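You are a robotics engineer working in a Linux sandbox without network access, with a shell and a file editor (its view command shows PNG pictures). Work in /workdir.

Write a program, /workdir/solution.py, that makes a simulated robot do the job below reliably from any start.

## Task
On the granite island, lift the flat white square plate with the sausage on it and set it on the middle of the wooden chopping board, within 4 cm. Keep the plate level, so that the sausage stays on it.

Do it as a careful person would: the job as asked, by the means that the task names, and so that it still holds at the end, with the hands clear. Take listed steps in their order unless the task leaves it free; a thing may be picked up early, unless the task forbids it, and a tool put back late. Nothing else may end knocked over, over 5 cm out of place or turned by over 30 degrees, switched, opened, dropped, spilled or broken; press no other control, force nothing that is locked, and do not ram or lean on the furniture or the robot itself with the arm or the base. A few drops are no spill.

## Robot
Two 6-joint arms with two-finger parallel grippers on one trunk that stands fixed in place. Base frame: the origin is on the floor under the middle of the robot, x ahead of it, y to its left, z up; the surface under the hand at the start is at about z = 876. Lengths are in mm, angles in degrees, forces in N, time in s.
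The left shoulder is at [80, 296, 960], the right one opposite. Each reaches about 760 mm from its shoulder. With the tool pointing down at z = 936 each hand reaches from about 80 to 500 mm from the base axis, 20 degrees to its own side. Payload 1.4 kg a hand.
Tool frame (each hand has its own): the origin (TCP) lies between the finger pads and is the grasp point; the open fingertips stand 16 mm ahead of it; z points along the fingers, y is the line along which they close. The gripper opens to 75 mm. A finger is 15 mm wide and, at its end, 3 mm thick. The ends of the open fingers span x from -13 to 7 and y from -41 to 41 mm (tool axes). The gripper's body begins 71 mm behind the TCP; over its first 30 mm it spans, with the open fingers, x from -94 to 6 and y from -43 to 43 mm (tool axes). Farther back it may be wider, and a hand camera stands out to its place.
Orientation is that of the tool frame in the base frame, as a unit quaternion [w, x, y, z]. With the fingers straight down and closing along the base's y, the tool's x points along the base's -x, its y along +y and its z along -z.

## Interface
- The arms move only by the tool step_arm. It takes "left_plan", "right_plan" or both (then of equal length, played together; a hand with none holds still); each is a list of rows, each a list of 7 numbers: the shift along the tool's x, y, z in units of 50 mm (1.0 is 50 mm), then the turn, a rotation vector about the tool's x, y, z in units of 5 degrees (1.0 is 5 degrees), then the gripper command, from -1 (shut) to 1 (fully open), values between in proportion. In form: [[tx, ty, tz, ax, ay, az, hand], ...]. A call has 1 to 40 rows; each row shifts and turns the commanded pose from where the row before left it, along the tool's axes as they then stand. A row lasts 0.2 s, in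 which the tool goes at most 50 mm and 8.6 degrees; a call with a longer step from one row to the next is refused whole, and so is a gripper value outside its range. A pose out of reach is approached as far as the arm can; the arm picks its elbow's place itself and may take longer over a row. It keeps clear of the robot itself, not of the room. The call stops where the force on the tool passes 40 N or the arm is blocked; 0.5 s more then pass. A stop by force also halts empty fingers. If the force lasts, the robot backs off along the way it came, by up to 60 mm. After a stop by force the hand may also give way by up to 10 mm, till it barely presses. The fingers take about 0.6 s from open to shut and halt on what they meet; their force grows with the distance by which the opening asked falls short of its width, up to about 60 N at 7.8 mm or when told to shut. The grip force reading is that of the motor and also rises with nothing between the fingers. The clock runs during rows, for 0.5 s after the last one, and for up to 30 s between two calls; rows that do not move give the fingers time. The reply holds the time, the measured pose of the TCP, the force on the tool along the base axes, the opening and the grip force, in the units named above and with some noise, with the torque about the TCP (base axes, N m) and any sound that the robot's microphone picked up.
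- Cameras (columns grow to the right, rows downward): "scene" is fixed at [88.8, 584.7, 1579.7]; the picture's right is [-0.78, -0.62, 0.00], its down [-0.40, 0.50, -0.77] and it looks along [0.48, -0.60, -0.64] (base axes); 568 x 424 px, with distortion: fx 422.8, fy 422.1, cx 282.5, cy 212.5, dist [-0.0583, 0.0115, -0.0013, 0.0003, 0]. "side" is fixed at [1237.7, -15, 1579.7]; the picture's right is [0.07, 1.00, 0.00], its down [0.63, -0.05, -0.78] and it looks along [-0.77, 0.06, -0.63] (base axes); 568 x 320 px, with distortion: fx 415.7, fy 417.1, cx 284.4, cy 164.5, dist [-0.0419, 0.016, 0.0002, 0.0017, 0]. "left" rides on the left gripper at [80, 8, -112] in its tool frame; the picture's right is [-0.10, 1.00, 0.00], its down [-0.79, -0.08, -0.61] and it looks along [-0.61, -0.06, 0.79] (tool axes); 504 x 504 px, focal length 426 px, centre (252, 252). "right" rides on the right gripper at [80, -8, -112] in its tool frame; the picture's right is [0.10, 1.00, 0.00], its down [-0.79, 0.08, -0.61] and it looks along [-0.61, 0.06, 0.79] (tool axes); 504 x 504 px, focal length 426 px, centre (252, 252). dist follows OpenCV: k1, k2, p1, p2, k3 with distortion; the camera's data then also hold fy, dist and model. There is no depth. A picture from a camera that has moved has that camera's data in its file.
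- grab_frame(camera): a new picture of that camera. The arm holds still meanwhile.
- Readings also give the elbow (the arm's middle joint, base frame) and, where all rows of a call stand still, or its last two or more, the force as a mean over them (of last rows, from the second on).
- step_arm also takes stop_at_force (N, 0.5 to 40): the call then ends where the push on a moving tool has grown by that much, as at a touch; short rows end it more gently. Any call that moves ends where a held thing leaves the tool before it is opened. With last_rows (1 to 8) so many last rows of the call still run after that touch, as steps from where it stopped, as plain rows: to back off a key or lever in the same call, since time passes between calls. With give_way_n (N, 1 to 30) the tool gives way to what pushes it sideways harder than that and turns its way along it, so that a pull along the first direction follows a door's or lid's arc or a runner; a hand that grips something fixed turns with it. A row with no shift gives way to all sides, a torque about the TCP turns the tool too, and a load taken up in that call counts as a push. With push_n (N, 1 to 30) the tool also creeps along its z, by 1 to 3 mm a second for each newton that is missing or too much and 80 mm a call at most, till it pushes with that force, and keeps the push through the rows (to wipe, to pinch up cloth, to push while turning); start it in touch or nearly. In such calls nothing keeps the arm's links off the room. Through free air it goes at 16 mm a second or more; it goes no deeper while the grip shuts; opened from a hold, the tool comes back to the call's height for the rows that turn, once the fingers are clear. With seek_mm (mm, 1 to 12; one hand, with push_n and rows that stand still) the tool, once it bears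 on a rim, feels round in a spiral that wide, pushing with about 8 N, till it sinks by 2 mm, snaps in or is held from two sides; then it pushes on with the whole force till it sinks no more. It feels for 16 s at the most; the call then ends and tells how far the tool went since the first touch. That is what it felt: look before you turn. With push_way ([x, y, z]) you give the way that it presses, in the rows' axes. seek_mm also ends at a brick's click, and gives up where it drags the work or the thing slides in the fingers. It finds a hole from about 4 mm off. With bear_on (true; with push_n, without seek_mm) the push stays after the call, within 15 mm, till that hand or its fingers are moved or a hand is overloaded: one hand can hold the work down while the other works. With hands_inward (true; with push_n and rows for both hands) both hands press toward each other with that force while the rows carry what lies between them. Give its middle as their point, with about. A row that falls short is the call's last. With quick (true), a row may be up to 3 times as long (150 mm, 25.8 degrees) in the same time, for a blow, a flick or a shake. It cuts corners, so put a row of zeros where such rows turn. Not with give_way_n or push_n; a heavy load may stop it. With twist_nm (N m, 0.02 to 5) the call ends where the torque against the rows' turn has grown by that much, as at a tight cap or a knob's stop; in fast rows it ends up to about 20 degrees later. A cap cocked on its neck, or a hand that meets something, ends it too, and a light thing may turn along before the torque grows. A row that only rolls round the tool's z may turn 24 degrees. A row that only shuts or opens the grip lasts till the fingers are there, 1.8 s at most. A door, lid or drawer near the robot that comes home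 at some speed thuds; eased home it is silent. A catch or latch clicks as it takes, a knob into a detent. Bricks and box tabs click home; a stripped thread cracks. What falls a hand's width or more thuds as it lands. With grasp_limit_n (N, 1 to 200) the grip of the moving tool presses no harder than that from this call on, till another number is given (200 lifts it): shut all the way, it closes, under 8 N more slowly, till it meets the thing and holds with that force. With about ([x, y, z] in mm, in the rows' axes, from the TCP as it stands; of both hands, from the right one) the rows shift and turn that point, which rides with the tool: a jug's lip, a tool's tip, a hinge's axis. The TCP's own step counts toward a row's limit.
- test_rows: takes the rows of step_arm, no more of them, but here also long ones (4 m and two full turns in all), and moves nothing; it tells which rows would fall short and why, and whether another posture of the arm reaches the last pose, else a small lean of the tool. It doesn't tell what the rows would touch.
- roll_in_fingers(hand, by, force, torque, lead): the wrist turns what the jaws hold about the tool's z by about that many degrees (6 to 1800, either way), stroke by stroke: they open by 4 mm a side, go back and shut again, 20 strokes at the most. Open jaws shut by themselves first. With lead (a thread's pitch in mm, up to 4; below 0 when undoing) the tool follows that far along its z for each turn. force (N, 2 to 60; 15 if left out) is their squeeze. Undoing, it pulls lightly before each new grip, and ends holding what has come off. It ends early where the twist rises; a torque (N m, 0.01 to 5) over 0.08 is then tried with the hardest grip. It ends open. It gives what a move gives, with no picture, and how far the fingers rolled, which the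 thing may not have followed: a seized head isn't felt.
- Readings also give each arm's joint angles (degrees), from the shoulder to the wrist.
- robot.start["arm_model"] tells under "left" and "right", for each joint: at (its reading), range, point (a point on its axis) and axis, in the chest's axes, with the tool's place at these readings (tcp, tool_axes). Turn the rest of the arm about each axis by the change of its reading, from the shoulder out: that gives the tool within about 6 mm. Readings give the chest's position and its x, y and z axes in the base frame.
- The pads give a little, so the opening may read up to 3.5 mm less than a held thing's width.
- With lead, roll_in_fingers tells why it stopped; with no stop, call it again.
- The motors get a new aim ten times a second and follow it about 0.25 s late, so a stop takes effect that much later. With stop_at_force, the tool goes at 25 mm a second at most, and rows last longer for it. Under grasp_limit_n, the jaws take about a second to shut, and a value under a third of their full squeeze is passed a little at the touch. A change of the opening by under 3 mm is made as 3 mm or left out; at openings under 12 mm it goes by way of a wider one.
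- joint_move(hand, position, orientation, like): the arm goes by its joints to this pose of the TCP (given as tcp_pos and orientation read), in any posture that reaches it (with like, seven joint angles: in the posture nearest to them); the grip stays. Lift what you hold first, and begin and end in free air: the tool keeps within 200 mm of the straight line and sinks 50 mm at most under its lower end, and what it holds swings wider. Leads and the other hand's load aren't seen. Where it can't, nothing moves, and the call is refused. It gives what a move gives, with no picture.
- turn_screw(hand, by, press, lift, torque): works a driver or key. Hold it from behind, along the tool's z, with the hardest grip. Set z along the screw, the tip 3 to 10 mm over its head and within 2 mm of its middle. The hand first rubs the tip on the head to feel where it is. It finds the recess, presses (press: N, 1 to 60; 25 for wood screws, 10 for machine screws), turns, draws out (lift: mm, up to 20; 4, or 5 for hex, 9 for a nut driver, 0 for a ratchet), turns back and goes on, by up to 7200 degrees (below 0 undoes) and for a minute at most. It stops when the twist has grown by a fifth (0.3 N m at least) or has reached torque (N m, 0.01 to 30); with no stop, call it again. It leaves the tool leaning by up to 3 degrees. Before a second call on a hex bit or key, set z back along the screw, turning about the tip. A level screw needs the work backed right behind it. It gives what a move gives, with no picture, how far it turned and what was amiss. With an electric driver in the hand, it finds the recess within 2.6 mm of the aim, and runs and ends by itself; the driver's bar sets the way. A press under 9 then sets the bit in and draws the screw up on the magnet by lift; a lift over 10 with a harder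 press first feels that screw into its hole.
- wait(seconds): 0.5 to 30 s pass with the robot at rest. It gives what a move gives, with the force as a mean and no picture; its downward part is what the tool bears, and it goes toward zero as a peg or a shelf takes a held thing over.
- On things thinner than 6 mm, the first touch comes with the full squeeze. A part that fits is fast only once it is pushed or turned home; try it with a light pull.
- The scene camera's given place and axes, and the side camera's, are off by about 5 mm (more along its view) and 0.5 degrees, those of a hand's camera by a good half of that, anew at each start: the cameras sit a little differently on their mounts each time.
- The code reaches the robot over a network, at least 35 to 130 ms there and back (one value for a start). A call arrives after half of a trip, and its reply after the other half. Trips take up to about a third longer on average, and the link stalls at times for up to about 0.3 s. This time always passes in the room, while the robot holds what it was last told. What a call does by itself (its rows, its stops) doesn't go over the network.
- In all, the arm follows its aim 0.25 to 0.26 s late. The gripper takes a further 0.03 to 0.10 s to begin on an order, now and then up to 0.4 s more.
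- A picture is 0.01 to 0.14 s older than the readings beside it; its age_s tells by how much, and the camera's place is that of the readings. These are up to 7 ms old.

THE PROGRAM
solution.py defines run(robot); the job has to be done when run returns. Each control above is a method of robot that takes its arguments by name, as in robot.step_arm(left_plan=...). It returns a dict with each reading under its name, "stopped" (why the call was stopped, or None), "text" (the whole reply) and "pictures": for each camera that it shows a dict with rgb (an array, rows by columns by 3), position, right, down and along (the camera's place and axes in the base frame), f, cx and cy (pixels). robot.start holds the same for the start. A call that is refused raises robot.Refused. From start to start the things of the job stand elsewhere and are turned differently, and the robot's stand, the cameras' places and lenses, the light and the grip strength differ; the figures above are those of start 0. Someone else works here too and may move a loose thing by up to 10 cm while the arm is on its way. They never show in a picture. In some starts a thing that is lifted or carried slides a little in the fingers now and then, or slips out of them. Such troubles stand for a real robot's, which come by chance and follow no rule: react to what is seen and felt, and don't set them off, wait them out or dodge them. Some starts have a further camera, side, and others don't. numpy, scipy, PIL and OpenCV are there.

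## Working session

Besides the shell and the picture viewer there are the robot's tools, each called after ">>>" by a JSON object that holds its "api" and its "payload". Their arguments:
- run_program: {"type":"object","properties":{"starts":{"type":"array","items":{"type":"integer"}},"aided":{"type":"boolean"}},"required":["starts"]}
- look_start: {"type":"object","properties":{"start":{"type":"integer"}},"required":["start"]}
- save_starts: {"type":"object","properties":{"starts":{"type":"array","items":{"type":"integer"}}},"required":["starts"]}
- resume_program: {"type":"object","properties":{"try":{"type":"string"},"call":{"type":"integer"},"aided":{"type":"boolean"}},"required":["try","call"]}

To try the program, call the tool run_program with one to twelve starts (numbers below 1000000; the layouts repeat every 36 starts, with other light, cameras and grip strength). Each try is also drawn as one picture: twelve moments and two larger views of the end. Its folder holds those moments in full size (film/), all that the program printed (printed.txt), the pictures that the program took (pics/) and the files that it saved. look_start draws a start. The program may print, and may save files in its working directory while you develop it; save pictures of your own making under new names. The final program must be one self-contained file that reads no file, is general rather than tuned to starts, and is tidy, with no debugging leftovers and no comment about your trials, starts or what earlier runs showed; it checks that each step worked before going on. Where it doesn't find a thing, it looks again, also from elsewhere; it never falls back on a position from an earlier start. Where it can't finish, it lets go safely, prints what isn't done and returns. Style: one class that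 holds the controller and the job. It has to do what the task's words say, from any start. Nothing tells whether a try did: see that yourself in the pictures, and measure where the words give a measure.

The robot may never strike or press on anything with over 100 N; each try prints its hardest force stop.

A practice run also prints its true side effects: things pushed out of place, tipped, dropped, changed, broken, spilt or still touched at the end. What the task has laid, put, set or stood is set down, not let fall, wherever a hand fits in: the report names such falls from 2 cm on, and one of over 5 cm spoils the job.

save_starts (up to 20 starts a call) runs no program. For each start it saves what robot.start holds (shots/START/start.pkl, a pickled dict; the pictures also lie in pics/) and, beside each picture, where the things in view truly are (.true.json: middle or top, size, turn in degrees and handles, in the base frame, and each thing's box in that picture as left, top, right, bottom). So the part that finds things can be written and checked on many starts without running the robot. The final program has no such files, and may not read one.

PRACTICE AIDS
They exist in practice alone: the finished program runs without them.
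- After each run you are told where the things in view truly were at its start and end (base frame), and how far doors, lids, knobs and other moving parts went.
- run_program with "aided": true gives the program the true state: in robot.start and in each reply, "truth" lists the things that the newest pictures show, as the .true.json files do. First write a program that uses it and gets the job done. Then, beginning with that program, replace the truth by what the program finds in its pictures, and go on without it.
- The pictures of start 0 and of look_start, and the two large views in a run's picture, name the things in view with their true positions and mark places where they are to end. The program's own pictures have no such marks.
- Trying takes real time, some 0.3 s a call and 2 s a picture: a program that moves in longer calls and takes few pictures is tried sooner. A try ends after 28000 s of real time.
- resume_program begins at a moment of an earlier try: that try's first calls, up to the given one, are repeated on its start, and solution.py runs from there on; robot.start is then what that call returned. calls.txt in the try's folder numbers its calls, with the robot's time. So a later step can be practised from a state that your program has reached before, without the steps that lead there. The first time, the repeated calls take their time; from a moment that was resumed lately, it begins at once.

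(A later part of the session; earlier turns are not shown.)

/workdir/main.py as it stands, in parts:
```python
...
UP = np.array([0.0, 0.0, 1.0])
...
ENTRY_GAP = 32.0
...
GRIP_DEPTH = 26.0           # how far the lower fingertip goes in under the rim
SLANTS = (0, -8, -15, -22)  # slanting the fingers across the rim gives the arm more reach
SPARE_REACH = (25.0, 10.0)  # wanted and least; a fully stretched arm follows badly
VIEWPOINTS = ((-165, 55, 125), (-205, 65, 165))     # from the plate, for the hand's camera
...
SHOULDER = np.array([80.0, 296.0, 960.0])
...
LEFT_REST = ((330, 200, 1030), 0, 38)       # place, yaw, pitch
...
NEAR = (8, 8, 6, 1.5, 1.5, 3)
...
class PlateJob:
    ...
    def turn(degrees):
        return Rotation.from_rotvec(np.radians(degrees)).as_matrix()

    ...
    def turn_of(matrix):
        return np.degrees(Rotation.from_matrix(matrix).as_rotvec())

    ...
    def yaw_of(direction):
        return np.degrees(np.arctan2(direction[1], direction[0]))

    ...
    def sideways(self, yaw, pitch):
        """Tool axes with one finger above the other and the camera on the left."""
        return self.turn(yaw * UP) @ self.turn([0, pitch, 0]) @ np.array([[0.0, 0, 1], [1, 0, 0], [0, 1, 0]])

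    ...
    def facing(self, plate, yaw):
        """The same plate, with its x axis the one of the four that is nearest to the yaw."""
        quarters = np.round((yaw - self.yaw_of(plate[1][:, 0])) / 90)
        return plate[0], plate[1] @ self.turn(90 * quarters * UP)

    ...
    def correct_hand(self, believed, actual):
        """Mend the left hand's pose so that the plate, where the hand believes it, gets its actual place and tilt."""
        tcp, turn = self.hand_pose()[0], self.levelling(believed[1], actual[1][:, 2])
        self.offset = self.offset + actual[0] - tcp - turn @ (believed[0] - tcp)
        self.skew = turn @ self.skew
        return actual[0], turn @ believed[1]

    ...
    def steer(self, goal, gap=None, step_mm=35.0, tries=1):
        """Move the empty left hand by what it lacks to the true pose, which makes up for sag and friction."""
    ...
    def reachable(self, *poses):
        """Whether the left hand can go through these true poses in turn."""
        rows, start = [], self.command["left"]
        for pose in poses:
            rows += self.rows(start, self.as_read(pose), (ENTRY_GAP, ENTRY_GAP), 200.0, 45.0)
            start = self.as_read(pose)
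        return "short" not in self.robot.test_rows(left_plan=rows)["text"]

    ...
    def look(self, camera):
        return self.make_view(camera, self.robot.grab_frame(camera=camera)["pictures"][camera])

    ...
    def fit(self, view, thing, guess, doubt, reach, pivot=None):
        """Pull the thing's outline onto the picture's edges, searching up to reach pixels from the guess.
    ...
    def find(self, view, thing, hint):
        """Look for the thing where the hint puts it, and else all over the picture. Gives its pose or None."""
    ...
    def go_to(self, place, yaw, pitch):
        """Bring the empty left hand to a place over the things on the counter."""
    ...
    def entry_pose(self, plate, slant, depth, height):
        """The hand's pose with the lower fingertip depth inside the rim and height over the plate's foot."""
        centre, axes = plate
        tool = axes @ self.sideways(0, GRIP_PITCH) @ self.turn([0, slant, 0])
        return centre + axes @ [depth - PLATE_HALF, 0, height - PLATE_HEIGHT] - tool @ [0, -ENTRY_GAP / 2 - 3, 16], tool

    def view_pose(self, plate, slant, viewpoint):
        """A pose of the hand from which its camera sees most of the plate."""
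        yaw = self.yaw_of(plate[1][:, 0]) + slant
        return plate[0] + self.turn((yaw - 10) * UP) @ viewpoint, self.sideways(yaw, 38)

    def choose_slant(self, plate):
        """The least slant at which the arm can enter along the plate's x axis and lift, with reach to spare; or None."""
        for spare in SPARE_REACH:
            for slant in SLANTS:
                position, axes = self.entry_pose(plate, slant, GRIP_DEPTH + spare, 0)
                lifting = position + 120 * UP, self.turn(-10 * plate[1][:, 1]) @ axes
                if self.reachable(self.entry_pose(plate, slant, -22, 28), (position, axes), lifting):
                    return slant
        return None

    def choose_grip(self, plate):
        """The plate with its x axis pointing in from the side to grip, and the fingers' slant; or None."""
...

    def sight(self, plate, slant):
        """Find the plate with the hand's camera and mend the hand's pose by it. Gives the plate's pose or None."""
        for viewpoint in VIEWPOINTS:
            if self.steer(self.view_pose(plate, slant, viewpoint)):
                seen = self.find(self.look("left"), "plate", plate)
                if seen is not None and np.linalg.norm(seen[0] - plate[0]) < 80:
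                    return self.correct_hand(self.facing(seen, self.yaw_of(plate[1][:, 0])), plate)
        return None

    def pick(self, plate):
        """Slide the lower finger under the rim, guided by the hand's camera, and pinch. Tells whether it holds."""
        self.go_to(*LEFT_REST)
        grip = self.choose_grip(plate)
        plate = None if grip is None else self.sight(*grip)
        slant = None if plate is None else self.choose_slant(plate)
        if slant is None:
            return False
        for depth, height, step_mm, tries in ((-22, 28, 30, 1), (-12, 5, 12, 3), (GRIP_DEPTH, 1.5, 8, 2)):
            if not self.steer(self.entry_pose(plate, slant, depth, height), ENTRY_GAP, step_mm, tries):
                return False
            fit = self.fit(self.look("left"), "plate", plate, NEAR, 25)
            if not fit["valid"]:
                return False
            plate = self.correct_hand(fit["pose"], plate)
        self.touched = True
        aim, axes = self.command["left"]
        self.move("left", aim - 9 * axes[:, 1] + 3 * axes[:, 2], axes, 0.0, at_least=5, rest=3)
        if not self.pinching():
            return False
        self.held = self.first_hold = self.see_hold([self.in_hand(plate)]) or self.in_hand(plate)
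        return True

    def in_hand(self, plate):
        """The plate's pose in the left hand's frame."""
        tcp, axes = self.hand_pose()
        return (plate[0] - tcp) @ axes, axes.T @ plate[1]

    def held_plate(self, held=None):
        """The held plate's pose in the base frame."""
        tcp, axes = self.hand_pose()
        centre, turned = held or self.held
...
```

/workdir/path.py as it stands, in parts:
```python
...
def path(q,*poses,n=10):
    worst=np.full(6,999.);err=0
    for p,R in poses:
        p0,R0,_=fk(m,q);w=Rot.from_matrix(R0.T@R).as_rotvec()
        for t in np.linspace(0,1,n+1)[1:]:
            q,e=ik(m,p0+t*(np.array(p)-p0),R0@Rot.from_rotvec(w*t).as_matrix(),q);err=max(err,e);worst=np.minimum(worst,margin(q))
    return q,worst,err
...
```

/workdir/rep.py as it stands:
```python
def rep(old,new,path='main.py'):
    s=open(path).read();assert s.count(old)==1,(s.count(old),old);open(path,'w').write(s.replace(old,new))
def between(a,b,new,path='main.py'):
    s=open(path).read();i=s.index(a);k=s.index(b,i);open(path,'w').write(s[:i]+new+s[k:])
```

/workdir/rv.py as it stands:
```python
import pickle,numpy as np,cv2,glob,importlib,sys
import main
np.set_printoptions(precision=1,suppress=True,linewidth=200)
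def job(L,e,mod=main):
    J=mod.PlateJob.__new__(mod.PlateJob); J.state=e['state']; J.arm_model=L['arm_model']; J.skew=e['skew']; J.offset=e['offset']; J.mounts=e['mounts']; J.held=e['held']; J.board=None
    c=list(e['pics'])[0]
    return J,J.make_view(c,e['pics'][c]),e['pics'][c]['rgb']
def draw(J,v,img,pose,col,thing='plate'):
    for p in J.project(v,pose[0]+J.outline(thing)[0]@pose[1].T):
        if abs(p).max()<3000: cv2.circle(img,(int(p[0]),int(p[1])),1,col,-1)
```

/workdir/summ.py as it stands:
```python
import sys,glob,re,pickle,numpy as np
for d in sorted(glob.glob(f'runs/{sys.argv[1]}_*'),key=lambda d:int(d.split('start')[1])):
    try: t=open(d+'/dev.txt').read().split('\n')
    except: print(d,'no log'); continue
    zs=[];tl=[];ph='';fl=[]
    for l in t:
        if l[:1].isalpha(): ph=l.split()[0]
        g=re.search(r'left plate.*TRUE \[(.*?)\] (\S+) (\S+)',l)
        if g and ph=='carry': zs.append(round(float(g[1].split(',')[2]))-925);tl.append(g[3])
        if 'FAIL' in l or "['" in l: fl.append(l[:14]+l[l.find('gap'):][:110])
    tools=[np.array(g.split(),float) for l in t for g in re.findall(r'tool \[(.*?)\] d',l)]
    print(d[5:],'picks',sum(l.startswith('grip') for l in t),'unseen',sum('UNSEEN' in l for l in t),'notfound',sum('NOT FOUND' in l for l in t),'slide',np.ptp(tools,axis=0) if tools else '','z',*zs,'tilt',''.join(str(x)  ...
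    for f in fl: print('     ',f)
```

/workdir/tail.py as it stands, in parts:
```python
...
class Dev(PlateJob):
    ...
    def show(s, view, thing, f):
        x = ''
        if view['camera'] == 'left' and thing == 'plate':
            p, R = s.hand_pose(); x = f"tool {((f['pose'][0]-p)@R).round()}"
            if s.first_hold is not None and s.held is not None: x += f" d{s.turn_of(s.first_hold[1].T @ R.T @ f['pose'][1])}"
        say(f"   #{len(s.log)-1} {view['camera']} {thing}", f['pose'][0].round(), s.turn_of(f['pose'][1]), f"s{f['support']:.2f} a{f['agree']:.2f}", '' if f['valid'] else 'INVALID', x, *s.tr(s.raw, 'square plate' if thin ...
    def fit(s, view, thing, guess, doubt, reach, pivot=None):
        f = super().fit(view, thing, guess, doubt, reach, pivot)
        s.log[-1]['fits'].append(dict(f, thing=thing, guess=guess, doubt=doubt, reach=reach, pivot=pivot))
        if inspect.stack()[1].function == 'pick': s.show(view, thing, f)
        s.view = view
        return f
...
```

>>> {"api": "run_program", "payload": {"starts": [60,40,42,50,54], "aided": true}}

```text
start 60: the program ran to its end; ended at 66 s after 69 calls; force stops 0; side effects: none; picture: runs/042_start60/film.png
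truly, at the start (base frame, mm): square plate middle [528.0, -37.0, 925.0], turned 90.0 degrees; board top [630.0, 314.0, 936.0], turned 22.0 degrees; onion middle [453.0, -224.0, 947.0], turned 109.0 degrees; onion middle [517.0, -280.0, 952.0], turned 89.0 degrees; spice dish middle [217.0, 510.0, 930.0], turned 90.0 degrees; bay leaf middle [242.0, 537.0, 935.0], turned 48.0 degrees; square bowl middle [525.0, -431.0, 945.0], turned 84.0 degrees; smoked sausage middle [526.0, -38.0, 934.0]; bay leaf middle [206.0, 545.0, 936.0], turned 108.0 degrees; tomato middle [607.0, -198.0, 948.0]; wooden board middle [630.0, 314.0, 925.0], turned 22.0 degrees; utensil crock middle [340.0, 620.0, 994.0], turned 90.0 degrees; tomato middle [675.0, -310.0, 947.0]; vegetable cupboard drawer middle [595.0, -17.0, 758.0], slid to 0.0 (shut 0.0, open 370.0)
truly, at the end (base frame, mm): square plate middle [631.0, 308.0, 947.0], turned 95.0 degrees; board top [630.0, 314.0, 936.0], turned 22.0 degrees; onion middle [453.0, -224.0, 947.0], turned 109.0 degrees; square bowl middle [525.0, -431.0, 945.0], turned 84.0 degrees; onion middle [517.0, -280.0, 952.0], turned 89.0 degrees; smoked sausage middle [627.0, 308.0, 956.0]; wooden board middle [630.0, 314.0, 925.0], turned 22.0 degrees; spice dish middle [217.0, 510.0, 930.0], turned 90.0 degrees; ladle middle [540.0, -655.0, 958.0], turned -178.0 degrees; bay leaf middle [242.0, 537.0, 935.0], turned 48.0 degrees; bay leaf middle [206.0, 545.0, 936.0], turned 108.0 degrees; olive oil bottle middle [270.0, -800.0, 1058.0], turned 100.0 degrees; utensil crock middle [340.0, 620.0, 994.0], turned 90.0 degrees; tomato middle [607.0, -198.0, 948.0]; vegetable cupboard drawer middle [595.0, -17.0, 758.0], slid to 0.0 (shut 0.0,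 open 370.0); tomato middle [675.0, -310.0, 947.0]
truly, parts that move: vegetable cupboard drawer slides from 0 (shut) to 370 (open) mm: 0 at the start, 0 to 0 on the way, 0 at the end
believed off by [48. 19.  0.] -19 board [58.  6.  0.]
Done: the plate stands 5 mm from the board's middle.

start 40: the program ran to its end; ended at 58 s after 63 calls; force stops 0; side effects: none; picture: runs/042_start40/film.png
truly, at the start (base frame, mm): square plate middle [628.0, -137.0, 925.0], turned 90.0 degrees; board top [836.0, 243.0, 936.0], turned 82.0 degrees; onion middle [553.0, -324.0, 947.0], turned 109.0 degrees; spice dish middle [317.0, 410.0, 930.0], turned 90.0 degrees; bay leaf middle [342.0, 437.0, 935.0], turned 48.0 degrees; bay leaf middle [306.0, 445.0, 936.0], turned 108.0 degrees; onion middle [617.0, -380.0, 952.0], turned 89.0 degrees; smoked sausage middle [626.0, -138.0, 934.0]; tomato middle [707.0, -298.0, 948.0]; utensil crock middle [440.0, 520.0, 994.0], turned 90.0 degrees; square bowl middle [625.0, -531.0, 945.0], turned 84.0 degrees; vegetable cupboard drawer middle [695.0, -117.0, 758.0], slid to 0.0 (shut 0.0, open 370.0); tomato middle [775.0, -410.0, 947.0]
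truly, at the end (base frame, mm): square plate middle [836.0, 240.0, 947.0], turned 95.0 degrees; board top [836.0, 243.0, 936.0], turned 82.0 degrees; spice dish middle [317.0, 410.0, 930.0], turned 90.0 degrees; bay leaf middle [342.0, 437.0, 935.0], turned 48.0 degrees; bay leaf middle [306.0, 445.0, 936.0], turned 108.0 degrees; onion middle [553.0, -324.0, 947.0], turned 109.0 degrees; utensil crock middle [440.0, 520.0, 994.0], turned 90.0 degrees; onion middle [617.0, -380.0, 952.0], turned 89.0 degrees; square bowl middle [625.0, -531.0, 945.0], turned 84.0 degrees
truly, parts that move: vegetable cupboard drawer slides from 0 (shut) to 370 (open) mm: 0 at the start, 0 to 0 on the way, 0 at the end
believed off by [-54.  39.   0.] 0 board [92. 14.  0.]
Done: the plate stands 2 mm from the board's middle.

start 42: the program ran to its end; ended at 48 s after 53 calls; force stops 0; side effects: none; picture: runs/042_start42/film.png
truly, at the start (base frame, mm): square plate middle [528.0, -87.0, 925.0], turned 90.0 degrees; board top [682.0, 274.0, 936.0], turned -20.0 degrees; bay leaf middle [242.0, 487.0, 935.0], turned 48.0 degrees; spice dish middle [217.0, 460.0, 930.0], turned 90.0 degrees; bay leaf middle [206.0, 495.0, 936.0], turned 108.0 degrees; onion middle [453.0, -274.0, 947.0], turned 109.0 degrees; utensil crock middle [340.0, 570.0, 994.0], turned 90.0 degrees; onion middle [517.0, -330.0, 952.0], turned 89.0 degrees; square bowl middle [525.0, -481.0, 945.0], turned 84.0 degrees; smoked sausage middle [526.0, -88.0, 934.0]; tomato middle [607.0, -248.0, 948.0]; tomato middle [675.0, -360.0, 947.0]; vegetable cupboard drawer middle [595.0, -67.0, 758.0], slid to 0.0 (shut 0.0, open 370.0); wooden spoon middle [440.0, 810.0, 922.0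], turned 94.0 degrees; ladle middle [540.0, -705.0, 958.0], turned -178.0 degrees
truly, at the end (base frame, mm): square plate middle [684.0, 274.0, 947.0], turned 97.0 degrees; board top [682.0, 274.0, 936.0], turned -20.0 degrees; onion middle [453.0, -274.0, 947.0], turned 109.0 degrees; onion middle [517.0, -330.0, 952.0], turned 89.0 degrees; square bowl middle [525.0, -481.0, 945.0], turned 84.0 degrees; spice dish middle [217.0, 460.0, 930.0], turned 90.0 degrees; bay leaf middle [242.0, 487.0, 935.0], turned 48.0 degrees; bay leaf middle [206.0, 495.0, 936.0], turned 108.0 degrees; smoked sausage middle [682.0, 273.0, 956.0]; utensil crock middle [340.0, 570.0, 994.0], turned 90.0 degrees; wooden board middle [682.0, 274.0, 925.0], turned -20.0 degrees; ladle middle [540.0, -705.0, 958.0], turned -178.0 degrees; tomato middle [607.0, -248.0, 948.0]; tomato middle [675.0, -360.0, 947.0]
truly, parts that move: vegetable cupboard drawer slides from 0 (shut) to 370 (open) mm: 0 at the start, 0 to 0 on the way, 0 at the end
believed off by [51. 19.  0.] -18 board [-23. -87.   0.]
Done: the plate stands 5 mm from the board's middle.

start 50: the program ran to its end; ended at 47 s after 52 calls; force stops 0; side effects: none; picture: runs/042_start50/film.png
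truly, at the start (base frame, mm): square plate middle [528.0, -37.0, 925.0], turned 90.0 degrees; board top [544.0, 321.0, 936.0], turned 155.0 degrees; spice dish middle [217.0, 510.0, 930.0], turned 90.0 degrees; bay leaf middle [242.0, 537.0, 935.0], turned 48.0 degrees; bay leaf middle [206.0, 545.0, 936.0], turned 108.0 degrees; onion middle [453.0, -224.0, 947.0], turned 109.0 degrees; utensil crock middle [340.0, 620.0, 994.0], turned 90.0 degrees; onion middle [517.0, -280.0, 952.0], turned 89.0 degrees; square bowl middle [525.0, -431.0, 945.0], turned 84.0 degrees; smoked sausage middle [526.0, -38.0, 934.0]; tomato middle [607.0, -198.0, 948.0]; wooden board middle [544.0, 321.0, 925.0], turned 155.0 degrees; tomato middle [675.0, -310.0, 947.0]; vegetable cupboard drawer middle [595.0, -17.0, 758.0], slid to 0.0 (shut 0.0, open 370.0); ladle middle [540.0, -655.0, 958.0], turned -178.0 degrees
truly, at the end (base frame, mm): square plate middle [549.0, 333.0, 947.0], turned 102.0 degrees; board top [544.0, 321.0, 936.0], turned 155.0 degrees; onion middle [453.0, -224.0, 947.0], turned 109.0 degrees; smoked sausage middle [547.0, 331.0, 956.0]; square bowl middle [525.0, -431.0, 945.0], turned 84.0 degrees; wooden board middle [544.0, 321.0, 925.0], turned 155.0 degrees; onion middle [517.0, -280.0, 952.0], turned 89.0 degrees; ladle middle [540.0, -655.0, 958.0], turned -178.0 degrees; spice dish middle [217.0, 510.0, 930.0], turned 90.0 degrees; bay leaf middle [242.0, 537.0, 935.0], turned 48.0 degrees; bay leaf middle [206.0, 545.0, 936.0], turned 108.0 degrees; olive oil bottle middle [270.0, -800.0, 1058.0], turned 100.0 degrees; tomato middle [607.0, -198.0, 948.0]; utensil crock middle [340.0, 620.0, 994.0], turned 90.0 degrees; tomato middle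 [675.0, -310.0, 947.0]; vegetable cupboard drawer middle [595.0, -17.0, 758.0], slid to 0.0 (shut 0.0, open 370.0)
truly, parts that move: vegetable cupboard drawer slides from 0 (shut) to 370 (open) mm: 0 at the start, 0 to 0 on the way, 0 at the end
believed off by [ 16. -24.   0.] 9 board [-80.  51.   0.]
Done: the plate stands 12 mm from the board's middle.

start 54: the program ran to its end; ended at 53 s after 60 calls; force stops 0; side effects: none; picture: runs/042_start54/film.png
truly, at the start (base frame, mm): square plate middle [528.0, -87.0, 925.0], turned 90.0 degrees; board top [668.0, 209.0, 936.0], turned 169.0 degrees; bay leaf middle [242.0, 487.0, 935.0], turned 48.0 degrees; bay leaf middle [206.0, 495.0, 936.0], turned 108.0 degrees; spice dish middle [217.0, 460.0, 930.0], turned 90.0 degrees; utensil crock middle [340.0, 570.0, 994.0], turned 90.0 degrees; onion middle [453.0, -274.0, 947.0], turned 109.0 degrees; onion middle [517.0, -330.0, 952.0], turned 89.0 degrees; square bowl middle [525.0, -481.0, 945.0], turned 84.0 degrees; smoked sausage middle [526.0, -88.0, 934.0]; tomato middle [607.0, -248.0, 948.0]; tomato middle [675.0, -360.0, 947.0]; vegetable cupboard drawer middle [595.0, -67.0, 758.0], slid to 0.0 (shut 0.0, open 370.0); wooden spoon middle [440.0, 810.0, 922.0], turned 94.0 degrees; ladle middle [540.0, -705.0, 958.0], turned -178.0 degrees
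truly, at the end (base frame, mm): square plate middle [671.0, 216.0, 947.0], turned 92.0 degrees; board top [668.0, 209.0, 936.0], turned 169.0 degrees; onion middle [453.0, -274.0, 947.0], turned 109.0 degrees; onion middle [517.0, -330.0, 952.0], turned 89.0 degrees; square bowl middle [525.0, -481.0, 945.0], turned 84.0 degrees; spice dish middle [217.0, 460.0, 930.0], turned 90.0 degrees; bay leaf middle [242.0, 487.0, 935.0], turned 48.0 degrees; bay leaf middle [206.0, 495.0, 936.0], turned 108.0 degrees; smoked sausage middle [669.0, 215.0, 956.0]; wooden board middle [668.0, 209.0, 925.0], turned 169.0 degrees; ladle middle [540.0, -705.0, 958.0], turned -178.0 degrees; utensil crock middle [340.0, 570.0, 994.0], turned 90.0 degrees; tomato middle [607.0, -248.0, 948.0]; tomato middle [675.0, -360.0, 947.0]
truly, parts that move: vegetable cupboard drawer slides from 0 (shut) to 370 (open) mm: 0 at the start, 0 to 0 on the way, 0 at the end
believed off by [-51.  45.   0.] 20 board [-54. -47.   0.]
Done: the plate stands 7 mm from the board's middle.
```

```bash
cd /workdir && python summ.py 042; for d in runs/042_*; do echo $d; grep -A3 '^sight' $d/dev.txt | grep 'left plate' | head -3 | cut -c1-120; done; python - <<'E'
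import cv2,numpy as np,glob
ims=[]
for d in sorted(glob.glob('runs/042_*'))[:4]:
    f=sorted(glob.glob(d+'/pics/*_left.png'))[2]
    ims.append(cv2.resize(cv2.imread(f),(380,380)))
cv2.imwrite('v/a.png',np.hstack(ims))
E
```

```text
042_start40 picks 2 unseen 0 notfound 0 slide [5. 1. 0.] z 39 27 33 36 33 tilt 12112
042_start42 picks 1 unseen 0 notfound 0 slide [2. 1. 1.] z 26 42 36 36 37 tilt 21100
042_start50 picks 1 unseen 0 notfound 0 slide [2. 2. 1.] z 26 45 41 42 42 tilt 21110
042_start54 picks 2 unseen 0 notfound 0 slide [1. 1. 0.] z 21 39 40 39 40 tilt 22100
      sight l t9.2 [gap 32.0 0.0 FAIL None ['left hand out of reach, approached as far as the arm can: row 7 (row 7: joint 4 at it
      sight l t10.0 gap 32.0 0.0 FAIL None ['left hand out of reach, approached as far as the arm can: row 1 (row 1: joint 4 at it
042_start60 picks 2 unseen 0 notfound 0 slide [2. 2. 1.] z 25 35 33 34 34 tilt 10111
runs/042_start40
   #3 left plate [ 625. -159.  955.] [-8.5  0.1  2.3] s0.77 a0.97  tool [-168.   49.  273.] TRUE [628.0, -137.0, 925.0] 
   #6 left plate [ 626. -158.  956.] [-8.4 -0.4  1.6] s0.59 a0.88  tool [-114.    6.  192.] TRUE [628.0, -137.0, 925.0] 
runs/042_start42
   #3 left plate [527. -85. 940.] [ 1.   0.8 -2. ] s0.48 a0.75  tool [-149.  -31.  208.] TRUE [528.0, -87.0, 925.0] 90.0
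runs/042_start50
   #3 left plate [534. -16. 929.] [2.1 2.  0.1] s0.59 a1.00  tool [-64. -12. 247.] TRUE [528.0, -37.0, 925.0] 90.0 0
runs/042_start54
   #5 left plate [525. -73. 908.] [ 3.6  4.  -1.9] s0.81 a0.98  tool [-91. -23. 266.] TRUE [528.0, -87.0, 925.0] 90.0 0
runs/042_start60
   #3 left plate [540. -57. 978.] [-3.7 -5.9  1.1] s0.56 a0.82  tool [-128.   22.  212.] TRUE [528.0, -37.0, 925.0] 90.0
   #8 left plate [560. -35. 932.] [-0.4  0.6  1. ] s0.54 a1.00  tool [-64.  26. 238.] TRUE [528.0, -37.0, 925.0] 91.0 0
```

View /workdir/v/a.png

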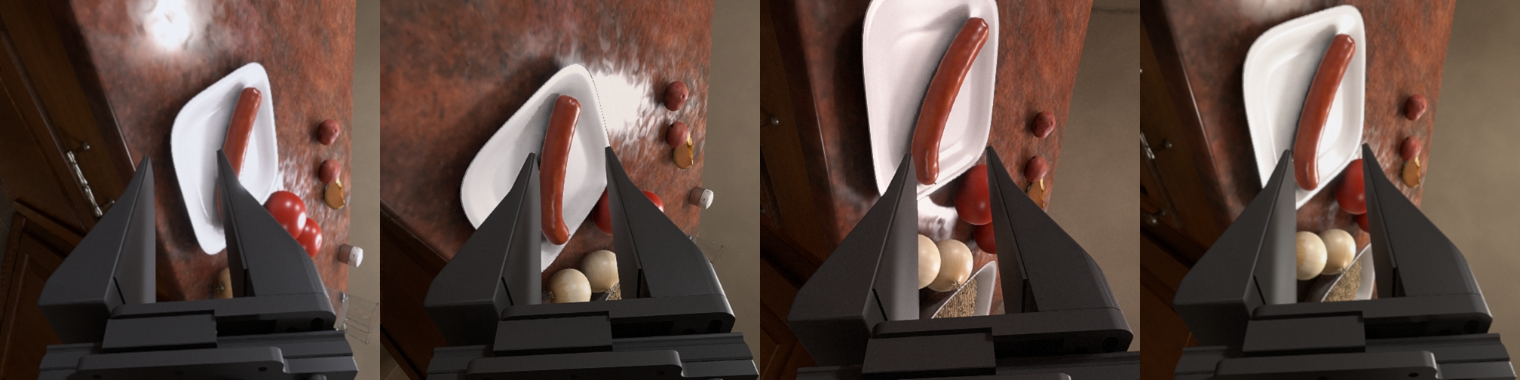

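```bash
cd /workdir && grep -v 'board' runs/042_start60/dev.txt | sed -n 5,40p | cut -c1-200; grep -v 'board' runs/042_start54/dev.txt | sed -n 6,12p | cut -c1-260
```

```text
rise l t5.3 [301. 245. 991.] lag [-0. -0. -4.] trim0 oz0 [0. 1. 0.] Fz -3.6 elb 98.0 gap 75.0 0.1  
go_to l t9.0 [ 330.  202. 1031.] lag [0. 2. 1.] trim0 oz0 [0. 0. 1.] Fz 2.7 elb 132.2 gap 31.9 0.1  
slant 0
grip (-19, 0)
sight l t10.7 [ 439.   94. 1062.] lag [-1.  1.  1.] trim0 oz0 [-0. -0.  0.] Fz -1.4 elb 110.0 gap 31.9 0.0  
sight l t11.9 [ 412.  121. 1095.] lag [ 0. -0. -5.] trim0 oz0 [0. 0. 0.] Fz 0.0 elb 108.0 gap 31.9 0.1  
   #3 left plate [540. -57. 978.] [-3.7 -5.9  1.1] s0.56 a0.82  tool [-128.   22.  212.] TRUE [528.0, -37.0, 925.0] 90.0 0
slant 0
pick l t14.7 [385. -49. 990.] lag [-0.  3.  0.] trim0 oz-18 [ 0.  1. -0.] Fz -0.4 elb 98.8 gap 31.9 0.1  
   #4 left plate [543. -41. 924.] [-2.5  1.8  2.1] s0.41 a0.99  tool [ -9.  16. 134.] TRUE [528.0, -37.0, 925.0] 90.0 0
pick l t16.5 [384. -56. 975.] lag [ 1.  6. 22.] trim0 oz-10 [-0. -3.  2.] Fz 2.2 elb 97.7 gap 31.6 0.2  
pick l t17.5 [385. -56. 974.] lag [ 4.  7. 35.] trim0 oz-10 [-1. -6.  3.] Fz 6.0 elb 97.7 gap 31.4 0.1  
pick l t18.4 [386. -58. 967.] lag [ 6.  5. 29.] trim0 oz-10 [-1. -5.  3.] Fz 4.3 elb 97.3 gap 31.4 0.0  
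   #5 left plate [558. -33. 936.] [ 0.1 -0.3  1.8] s0.06 a0.14 INVALID tool [ -1.  39. 122.] TRUE [526.0, -37.0, 936.0] 91.0 9
withdraw l t20.4 [335. -71. 949.] lag [ 4. -0.  6.] trim0 oz-10 [-1. -1.  1.] Fz 1.4 elb 97.2 gap 31.9 0.1  
withdraw l t21.8 [ 312.  -72. 1018.] lag [  1.   1. -11.] trim0 oz-10 [ 1.  1. -0.] Fz -2.8 elb 85.1 gap 31.9 0.0  
go_to l t24.0 [ 330.  202. 1032.] lag [-0.  2.  2.] trim0 oz-10 [-0. -0.  0.] Fz 1.4 elb 132.5 gap 31.9 0.1  
   #6 scene plate [512. -51. 937.] [-0.9  0.8  0.8] s1.00 a1.00   TRUE [528.0, -37.0, 925.0] 91.0 0
   #7 side plate [511. -52. 936.] [-0.5  0.4  1.5] s1.00 a1.00   TRUE [528.0, -37.0, 925.0] 91.0 0
go_to l t25.7 [ 330.  202. 1032.] lag [-0.  2.  2.] trim0 oz-10 [-0. -0.  0.] Fz 1.0 elb 132.5 gap 31.9 0.0  
slant 0
grip (1, 0)
sight l t27.8 [ 312.    8. 1070.] lag [0. 3. 1.] trim0 oz-10 [-0.  0. -1.] Fz -3.3 elb 94.5 gap 31.9 0.0  
   #8 left plate [560. -35. 932.] [-0.4  0.6  1. ] s0.54 a1.00  tool [-64.  26. 238.] TRUE [528.0, -37.0, 925.0] 91.0 0
slant 0
pick l t29.7 [371. -59. 971.] lag [-3.  1. -1.] trim0 oz-7 [ 0.  1. -0.] Fz 0.9 elb 97.6 gap 31.9 0.1  
   #9 left plate [512. -50. 939.] [ 0.  -0.4  1.8] s0.48 a1.00  tool [  2.  44. 140.] TRUE [528.0, -37.0, 925.0] 91.0 0
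pick l t30.9 [387. -60. 959.] lag [-0. -1.  5.] trim0 oz-9 [-1. -0. -0.] Fz 2.2 elb 98.6 gap 31.9 0.0  
pick l t31.8 [385. -59. 955.] lag [ 1. -1.  8.] trim0 oz-9 [-1. -1.  0.] Fz 3.1 elb 98.7 gap 31.9 0.0  
pick l t32.6 [385. -59. 955.] lag [ 1. -2. 10.] trim0 oz-9 [-1. -1.  0.] Fz 3.5 elb 98.8 gap 31.9 0.1  
   #10 left plate [510. -52. 937.] [-0.   0.   1.6] s0.47 a1.00  tool [ -1.  50. 119.] TRUE [528.0, -37.0, 925.0] 91.0 0
pick l t34.4 [411. -62. 956.] lag [-9. -6. 16.] trim0 oz-10 [-1. -2. -1.] Fz 3.9 elb 97.1 gap 31.9 0.1  
pick l t35.8 [420. -61. 956.] lag [-8. -8. 19.] trim0 oz-10 [-2. -2. -1.] Fz 5.0 elb 95.9 gap 31.9 0.0  
   #11 left plate [513. -49. 937.] [ 0.4 -0.3  2.2] s0.31 a0.94  tool [ 7. 36. 89.] TRUE [529.0, -37.0, 925.0] 91.0 0
pick l t38.2 [422. -61. 944.] lag [-4. -7. 16.] trim0 oz-11 [-1. -2. -0.] Fz 2.5 elb 95.6 gap 2.8 51.9  
   #12 left plate [516. -50. 939.] [0.4 0.4 2.9] s0.31 a0.89  tool [ 8. 50. 84.] TRUE [538.0, -35.0, 925.0] 91.0 0
slant 0
grip (20, 0)
sight l t9.2 [ 298.    3. 1060.] lag [0. 0. 0.] trim0 oz0 [0. 0. 0.] Fz -4.0 elb 62.5 gap 32.0 0.0 FAIL None ['left hand out of reach, approached as far as the arm can: row 7 (row 7: joint 4 at its end (1 is at the shoulder); short by 7.0 mm and 1.0 degrees)']
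sight l t10.0 [ 298.    3. 1062.] lag [0. 0. 0.] trim0 oz0 [0. 0. 0.] Fz -2.9 elb 62.2 gap 32.0 0.0 FAIL None ['left hand out of reach, approached as far as the arm can: row 1 (row 1: joint 4 at its end (1 is at the shoulder); short by 28.0 mm and 1.0 degrees)
go_to l t11.8 [ 329.  196. 1030.] lag [-1. -4.  0.] trim0 oz0 [ 0. -0.  1.] Fz 3.5 elb 132.0 gap 32.0 0.0  
   #2 scene plate [521. -79. 934.] [-0.   0.5 -0. ] s1.00 a1.00   TRUE [528.0, -87.0, 925.0] 90.0 0
   #3 side plate [519. -78. 935.] [-0.2  0.6  0.4] s1.00 a1.00   TRUE [528.0, -87.0, 925.0] 90.0 0
```

```bash
cd /workdir && python - <<'E'
from rv import *
L=pickle.load(open('runs/042_start60/log.pkl','rb'))
ims=[]
for i in (3,4,5):
    e=L['log'][i];J,v,rgb=job(L,e);img=rgb.copy()
    f=max(e['fits'],key=lambda f:f['support'])
    draw(J,v,img,e['fits'][0]['guess'],(0,255,0));draw(J,v,img,f['pose'],(255,0,255))
    print(i,[(round(f['support'],2),round(f['agree'],2)) for f in e['fits']])
    g=f
    for k in range(3):
        g=J.fit(v,'plate',g['pose'],f['doubt'],f['reach']);print('  refit',g['pose'][0],J.turn_of(g['pose'][1]),round(g['support'],2),round(g['agree'],2))
    draw(J,v,img,g['pose'],(0,0,255));ims.append(img)
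cv2.imwrite('v/a.png',np.hstack(ims)[...,::-1])
E
```

```text
3 [(np.float64(0.1), np.float64(0.14)), (np.float64(0.18), np.float64(0.24)), (np.float64(0.56), np.float64(0.82)), (np.float64(0.56), np.float64(0.82)), (np.float64(0.19), np.float64(0.28)), (np.float64(0.56), np.float64(0.82)), (np.float64(0.02), np.float64(0.04)), (np.float64(0.11), np.float64(0.17)), (np.float64(0.04), np.float64(0.06)), (np.float64(0.28), np.float64(0.41)), (np.float64(0.42), np.float64(0.55)), (np.float64(0.56), np.float64(0.81)), (np.float64(0.3), np.float64(0.38))]
  refit [540.1 -56.9 978.4] [-3.6 -5.9  1.3] 0.56 0.81
  refit [540.2 -57.2 978.2] [-3.7 -5.9  1.2] 0.56 0.82
  refit [540.3 -57.1 978.3] [-3.7 -5.9  1.2] 0.56 0.82
4 [(np.float64(0.41), np.float64(0.99))]
  refit [542.7 -40.  924.2] [-2.8  1.9  1.7] 0.41 0.99
  refit [542.2 -39.2 924.5] [-2.9  1.9  1.4] 0.42 0.99
  refit [541.7 -38.5 924.7] [-3.   2.   1.2] 0.42 0.99
5 [(np.float64(0.06), np.float64(0.14))]
  refit [553.4 -33.4 931.9] [-0.1 -1.2  2.8] 0.14 0.35
  refit [553.9 -34.2 933.2] [ 0.  -2.1  3. ] 0.14 0.37
  refit [554.4 -34.9 933.4] [ 0.  -2.4  3.1] 0.14 0.37
```

View /workdir/v/a.png

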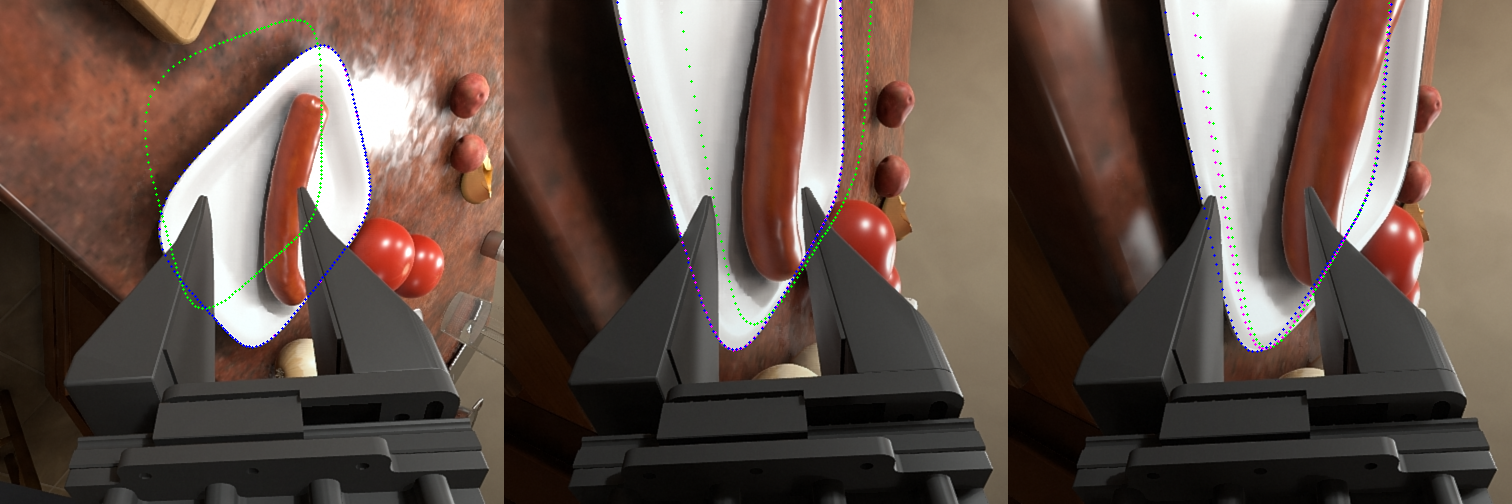

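```bash
cd /workdir && cat > tsur.py <<'E'
from rv import *
S={0:[],1:[],2:[]}
for d in sorted(glob.glob(f'runs/{sys.argv[1] if len(sys.argv)>1 else ""}*/log.pkl')):
    try: L=pickle.load(open(d,'rb'))
    except Exception as x: continue
    if 'arm_model' not in L: continue
    n=0
    for e in L['log']:
        if 'left' in e['pics'] and len(e['fits'])==1 and tuple(e['fits'][0].get('doubt',()))==main.NEAR and 'mounts' in e and n<3:
            f=e['fits'][0]
            if f['valid']: S[n].append((f['pose'][0]-f['guess'][0])@f['guess'][1])
            n+=1
for n in S:
    a=np.array(S[n]);print(n,len(a),'mean',a.mean(0),'sd',a.std(0),'min',a.min(0),'max',a.max(0),'norm pct',np.percentile(np.linalg.norm(a,axis=1),[50,80,95,100]))
E
python tsur.py
```

```text
0 96 mean [-1.8 -2.9  0.4] sd [2.5 1.7 2. ] min [-15.8  -7.5 -11.9] max [5.4 3.  2.5] norm pct [ 3.9  5.2  8.  21.1]
1 95 mean [ 2.   1.3 -0.1] sd [0.6 0.7 0.6] min [-0.2 -2.1 -1.4] max [3.4 2.2 1.6] norm pct [2.6 3.  3.5 3.7]
2 96 mean [-0.3 -0.2 -0.2] sd [1.  1.2 0.9] min [-2.7 -4.4 -1.7] max [2.7 2.8 3.1] norm pct [1.4 2.3 3.3 4.9]
```

```bash
cd /workdir && python - <<'E'
from rep import *
between('''    def sight(self, plate, slant):''','''        self.touched = True''','''    def sight(self, plate, slant):
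        """Mend the hand's pose till its camera finds the plate where it should. Gives the plate's pose or None."""
        for viewpoint in VIEWPOINTS:
            for _ in range(3):
                poses = (self.view_pose(plate, more, viewpoint) for more in SLANTS if more <= slant)
                pose = next(filter(self.reachable, poses), None)
                seen = self.find(self.look("left"), "plate", plate) if pose and self.steer(pose) else None
                surprise = np.inf if seen is None else np.linalg.norm(seen[0] - plate[0])
                if surprise > 80:
                    break
                plate = self.correct_hand(self.facing(seen, self.yaw_of(plate[1][:, 0])), plate)
                if surprise < 20:
                    return plate
        return None

    def enter(self, plate, slant):
        """Bring the lower finger under the rim, checking each stage with the hand's camera. Gives the plate's pose or None."""
        for depth, height, step_mm, tries in ((*NEARING, 30, 1), (-12, 5, 12, 3), (GRIP_DEPTH, 1.5, 8, 2)):
            for _ in range(3):
                if not self.steer(self.entry_pose(plate, slant, depth, height), ENTRY_GAP, step_mm, tries):
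                    return None
                view = self.look("left")
                fit = max((self.fit(view, "plate", plate, NEAR, reach) for reach in (25, 50)), key=lambda f: f["support"])
                if not fit["valid"]:
                    return None
                surprise = np.linalg.norm(fit["pose"][0] - plate[0])
                plate = self.correct_hand(fit["pose"], plate)
                if surprise < 7:
                    break
            else:
                return None
        return plate

    def pick(self, plate):
        """Pinch the plate's rim. Tells whether the hand holds it."""
        self.go_to(*LEFT_REST)
        grip = self.choose_grip(plate)
        plate = None if grip is None else self.sight(*grip)
        slant = None if plate is None else self.choose_slant(plate)
        plate = None if slant is None else self.enter(plate, slant)
        if plate is None:
            return False
''')
rep('self.entry_pose(plate, slant, -22, 28), (position','self.entry_pose(plate, slant, *NEARING), (position')
rep('''SLANTS = (0,''','''NEARING = (-22.0, 28.0)     # the fingertip's depth and height before it dips under the rim
SLANTS = (0,''')
rep("if inspect.stack()[1].function == 'pick': s.show(view, thing, f)","if doubt is NEAR: s.show(view, thing, f)",'tail.py')
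E
cat > tail_reach2.py <<'E'

def run(robot):
    s = PlateJob(robot); s.go_to(*LEFT_REST)
    rng = np.random.default_rng(1); out = []
    for base in ((528, 13), (528, -87), (628, -137)):
        for a in range(0, 360, 45):
            for yaw in (0, rng.uniform(15, 45), rng.uniform(-45, -15)):
                p = np.array([*base, 936.]) + s.turn(a * UP) @ [100, 0, 0], s.turn(yaw * UP)
                g = s.choose_grip(p)
                v = g and [next((m for m in SLANTS if m <= g[1] and s.reachable(s.view_pose(g[0], m, vp))), None) for vp in VIEWPOINTS]
                out.append(f"{p[0][:2].round()} {yaw:.0f}: " + ('NONE' if g is None else f"{s.yaw_of(g[0][1][:, 0]):.0f} {g[1]} {v}"))
    open('dev.txt', 'w').write('\n'.join(out))
E
cat main.py tail_reach2.py > solution.py; python -c "import solution"; python - <<'E'
import sys; sys.path.insert(0,'/workdir')
import os; os.chdir('/workdir')
from rv import *
# wide against narrow close-up search, on all logged close-up pictures
n=0;D=[]
seen=set()
for d in sorted(glob.glob('runs/*/log.pkl'))[::-1]:
    try: L=pickle.load(open(d,'rb'))
    except Exception as x: continue
    k=d.split('start')[1]
    if 'arm_model' not in L or k in seen: continue
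    seen.add(k)
    for e in L['log']:
        if 'left' in e['pics'] and len(e['fits'])==1 and tuple(e['fits'][0].get('doubt',()))==main.NEAR and 'mounts' in e:
            J,v,_=job(L,e);g=e['fits'][0]['guess']
            a,b=(J.fit(v,'plate',g,main.NEAR,r) for r in (25,50))
            if b['support']>a['support']: D.append((np.linalg.norm(a['pose'][0]-b['pose'][0]),a['agree'],b['agree']))
            n+=1
print(n,len(D),np.array(sorted(D))[-6:]*[1,100,100])
E
```

```text
140 8 [[  0.1  98.2 100. ]
 [  0.3  98.6 100. ]
 [  0.3 100.  100. ]
 [  0.5  84.6  86.5]
 [  1.3 100.  100. ]
 [  5.9  13.7  35.4]]
```

>>> {"api": "run_program", "payload": {"starts": [1], "aided": true}}

```text
start 1: the program ran to its end; ended at 49 s after 530 calls; force stops 0; side effects: none; picture: runs/043_start1/film.png
truly, at the start (base frame, mm): square plate middle [528.0, 13.0, 925.0], turned 90.0 degrees; board top [590.0, 365.0, 936.0], turned 126.0 degrees; onion middle [453.0, -174.0, 947.0], turned 109.0 degrees; onion middle [517.0, -230.0, 952.0], turned 89.0 degrees; square bowl middle [525.0, -381.0, 945.0], turned 84.0 degrees; spice dish middle [217.0, 560.0, 930.0], turned 90.0 degrees; bay leaf middle [242.0, 587.0, 935.0], turned 48.0 degrees; wooden board middle [590.0, 365.0, 925.0], turned 126.0 degrees; bay leaf middle [206.0, 595.0, 936.0], turned 108.0 degrees; tomato middle [607.0, -148.0, 948.0]; smoked sausage middle [526.0, 12.0, 934.0]; tomato middle [675.0, -260.0, 947.0]; utensil crock middle [340.0, 670.0, 994.0], turned 90.0 degrees; ladle middle [540.0, -605.0, 958.0], turned -178.0 degrees; vegetable cupboard drawer middle [595.0, 33.0, 758.0], slid to 0.0 (shut 0.0, open 370.0)
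truly, at the end (base frame, mm): square plate middle [528.0, 13.0, 925.0], turned 90.0 degrees; board top [590.0, 365.0, 936.0], turned 126.0 degrees; onion middle [453.0, -174.0, 947.0], turned 109.0 degrees; onion middle [517.0, -230.0, 952.0], turned 89.0 degrees; square bowl middle [525.0, -381.0, 945.0], turned 84.0 degrees; smoked sausage middle [526.0, 12.0, 934.0]; tomato middle [607.0, -148.0, 948.0]; wooden board middle [590.0, 365.0, 925.0], turned 126.0 degrees; tomato middle [675.0, -260.0, 947.0]; spice dish middle [217.0, 560.0, 930.0], turned 90.0 degrees; ladle middle [540.0, -605.0, 958.0], turned -178.0 degrees; bay leaf middle [242.0, 587.0, 935.0], turned 48.0 degrees; vegetable cupboard drawer middle [595.0, 33.0, 758.0], slid to 0.0 (shut 0.0, open 370.0); bay leaf middle [206.0, 595.0, 936.0], turned 108.0 degrees
truly, parts that move: vegetable cupboard drawer slides from 0 (shut) to 370 (open) mm: 0 at the start, 0 to 0 on the way, 0 at the end
```

```bash
cd /workdir && paste - - - < runs/043_start1/dev.txt | column -t -s$'\t'
```

```text
bash: column: command not found
```

```bash
cd /workdir && paste - - - < runs/043_start1/dev.txt
```

```text
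[628.  13.] 0: 0 0 [0, 0]	[628.  13.] 30: -60 0 [None, None]	[628.  13.] -16: -16 0 [0, 0]
[599.  84.] 0: 0 0 [0, 0]	[599.  84.] 19: 19 0 [0, 0]	[599.  84.] -17: -17 0 [0, 0]
[528. 113.] 0: 0 0 [0, 0]	[528. 113.] 24: 24 0 [0, 0]	[528. 113.] -32: -32 0 [0, 0]
[457.  84.] 0: 0 0 [0, 0]	[457.  84.] 40: -50 0 [None, None]	[457.  84.] -33: -33 0 [0, 0]
[428.  13.] 0: 0 0 [0, 0]	[428.  13.] 31: -59 0 [None, None]	[428.  13.] -44: -44 0 [0, 0]
[457. -58.] 0: 0 0 [0, 0]	[457. -58.] 38: -52 0 [0, 0]	[457. -58.] -29: -29 0 [0, 0]
[528. -87.] 0: 0 -8 [-8, -8]	[528. -87.] 25: -65 0 [None, None]	[528. -87.] -21: -21 0 [0, 0]
[599. -58.] 0: 0 0 [0, 0]	[599. -58.] 24: -66 0 [None, None]	[599. -58.] -31: -31 0 [0, 0]
[628. -87.] 0: 0 -8 [-8, -8]	[628. -87.] 19: NONE	[628. -87.] -33: -33 0 [0, 0]
[599. -16.] 0: 0 0 [0, 0]	[599. -16.] 21: 21 -15 [-15, -15]	[599. -16.] -37: -37 0 [0, 0]
[528.  13.] 0: 0 0 [0, 0]	[528.  13.] 38: -52 0 [None, None]	[528.  13.] -37: -37 0 [0, 0]
[457. -16.] 0: 0 0 [0, 0]	[457. -16.] 30: -60 0 [None, None]	[457. -16.] -16: -16 0 [0, 0]
[428. -87.] 0: 0 0 [0, 0]	[428. -87.] 44: -46 0 [0, 0]	[428. -87.] -23: -23 0 [0, 0]
[ 457. -158.] 0: NONE	[ 457. -158.] 31: -59 0 [0, 0]	[ 457. -158.] -37: -37 0 [0, 0]
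[ 528. -187.] 0: NONE	[ 528. -187.] 20: -70 0 [None, None]	[ 528. -187.] -16: NONE
[ 599. -158.] 0: NONE	[ 599. -158.] 30: -60 0 [0, 0]	[ 599. -158.] -42: -42 0 [0, 0]
[ 728. -137.] 0: NONE	[ 728. -137.] 34: -56 0 [None, None]	[ 728. -137.] -22: -22 -8 [-8, -8]
[699. -66.] 0: 0 -8 [-8, -8]	[699. -66.] 33: -57 0 [None, None]	[699. -66.] -17: -17 0 [0, 0]
[628. -37.] 0: 0 0 [0, 0]	[628. -37.] 16: 16 -15 [-15, -15]	[628. -37.] -29: -29 0 [0, 0]
[557. -66.] 0: 0 0 [0, 0]	[557. -66.] 29: -61 0 [None, None]	[557. -66.] -43: -43 0 [0, 0]
[ 528. -137.] 0: 0 -22 [-22, -22]	[ 528. -137.] 34: -56 0 [0, 0]	[ 528. -137.] -19: -19 0 [0, 0]
[ 557. -208.] 0: NONE	[ 557. -208.] 33: -57 0 [0, 0]	[ 557. -208.] -37: -37 -15 [-15, -15]
[ 628. -237.] 0: NONE	[ 628. -237.] 40: -50 0 [0, 0]	[ 628. -237.] -30: -30 -22 [-22, -22]
[ 699. -208.] 0: NONE	[ 699. -208.] 30: -60 0 [None, None]	[ 699. -208.] -22: -22 -22 [None, None]
```

```bash
cd /workdir && python - <<'E'
from rep import *
between('''    def view_pose(self, plate, slant, viewpoint):''','''    def choose_slant(''','''    def view_pose(self, plate, slant, viewpoint):
        """A pose within reach from which the hand's camera sees the plate, if possible along the fingers' way in; or None."""
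        for yaw in np.linspace(self.yaw_of(plate[1][:, 0]) + slant, self.yaw_of(plate[0] - SHOULDER), 4):
            pose = plate[0] + self.turn((yaw - 10) * UP) @ viewpoint, self.sideways(yaw, 38)
            if self.reachable(pose):
                return pose
        return None

''')
rep('''                poses = (self.view_pose(plate, more, viewpoint) for more in SLANTS if more <= slant)
                pose = next(filter(self.reachable, poses), None)
''','''                pose = self.view_pose(plate, slant, viewpoint)
''')
rep("v = g and [next((m for m in SLANTS if m <= g[1] and s.reachable(s.view_pose(g[0], m, vp))), None) for vp in VIEWPOINTS]",
    "v = g and [q and round(s.yaw_of(q[1][:, 2])) for q in (s.view_pose(*g, vp) for vp in VIEWPOINTS)]",'tail_reach2.py')
E
cat main.py tail_reach2.py > solution.py; python -c "import solution"; cat tail_wrong.py
```

```text
import os
class Dist(Dev):
    first = True
    def deliver(s):
        if not s.first: return super().deliver()
        s.first = False
        rng = np.random.default_rng(int.from_bytes(os.urandom(4), 'little'))
        s.carry()
        c, a = s.held_plate()
        way = (s.board[0] - c) * FLAT; way /= np.linalg.norm(way)
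        edge = 1 / max(abs(way @ s.board[1])[:2] / BOARD_HALF)
        over = rng.uniform(*OVER); dy = rng.uniform(-25, 25)
        spot = s.board[0] - (edge + over) * way
        print(f'wrong spot {spot.round()} {over:.0f} beyond edge, yaw {dy:.0f}')
        s.set_down(spot, s.yaw_of(a[:, 0]) + dy)
OVER = (-10, 90)
Dev = Dist
```

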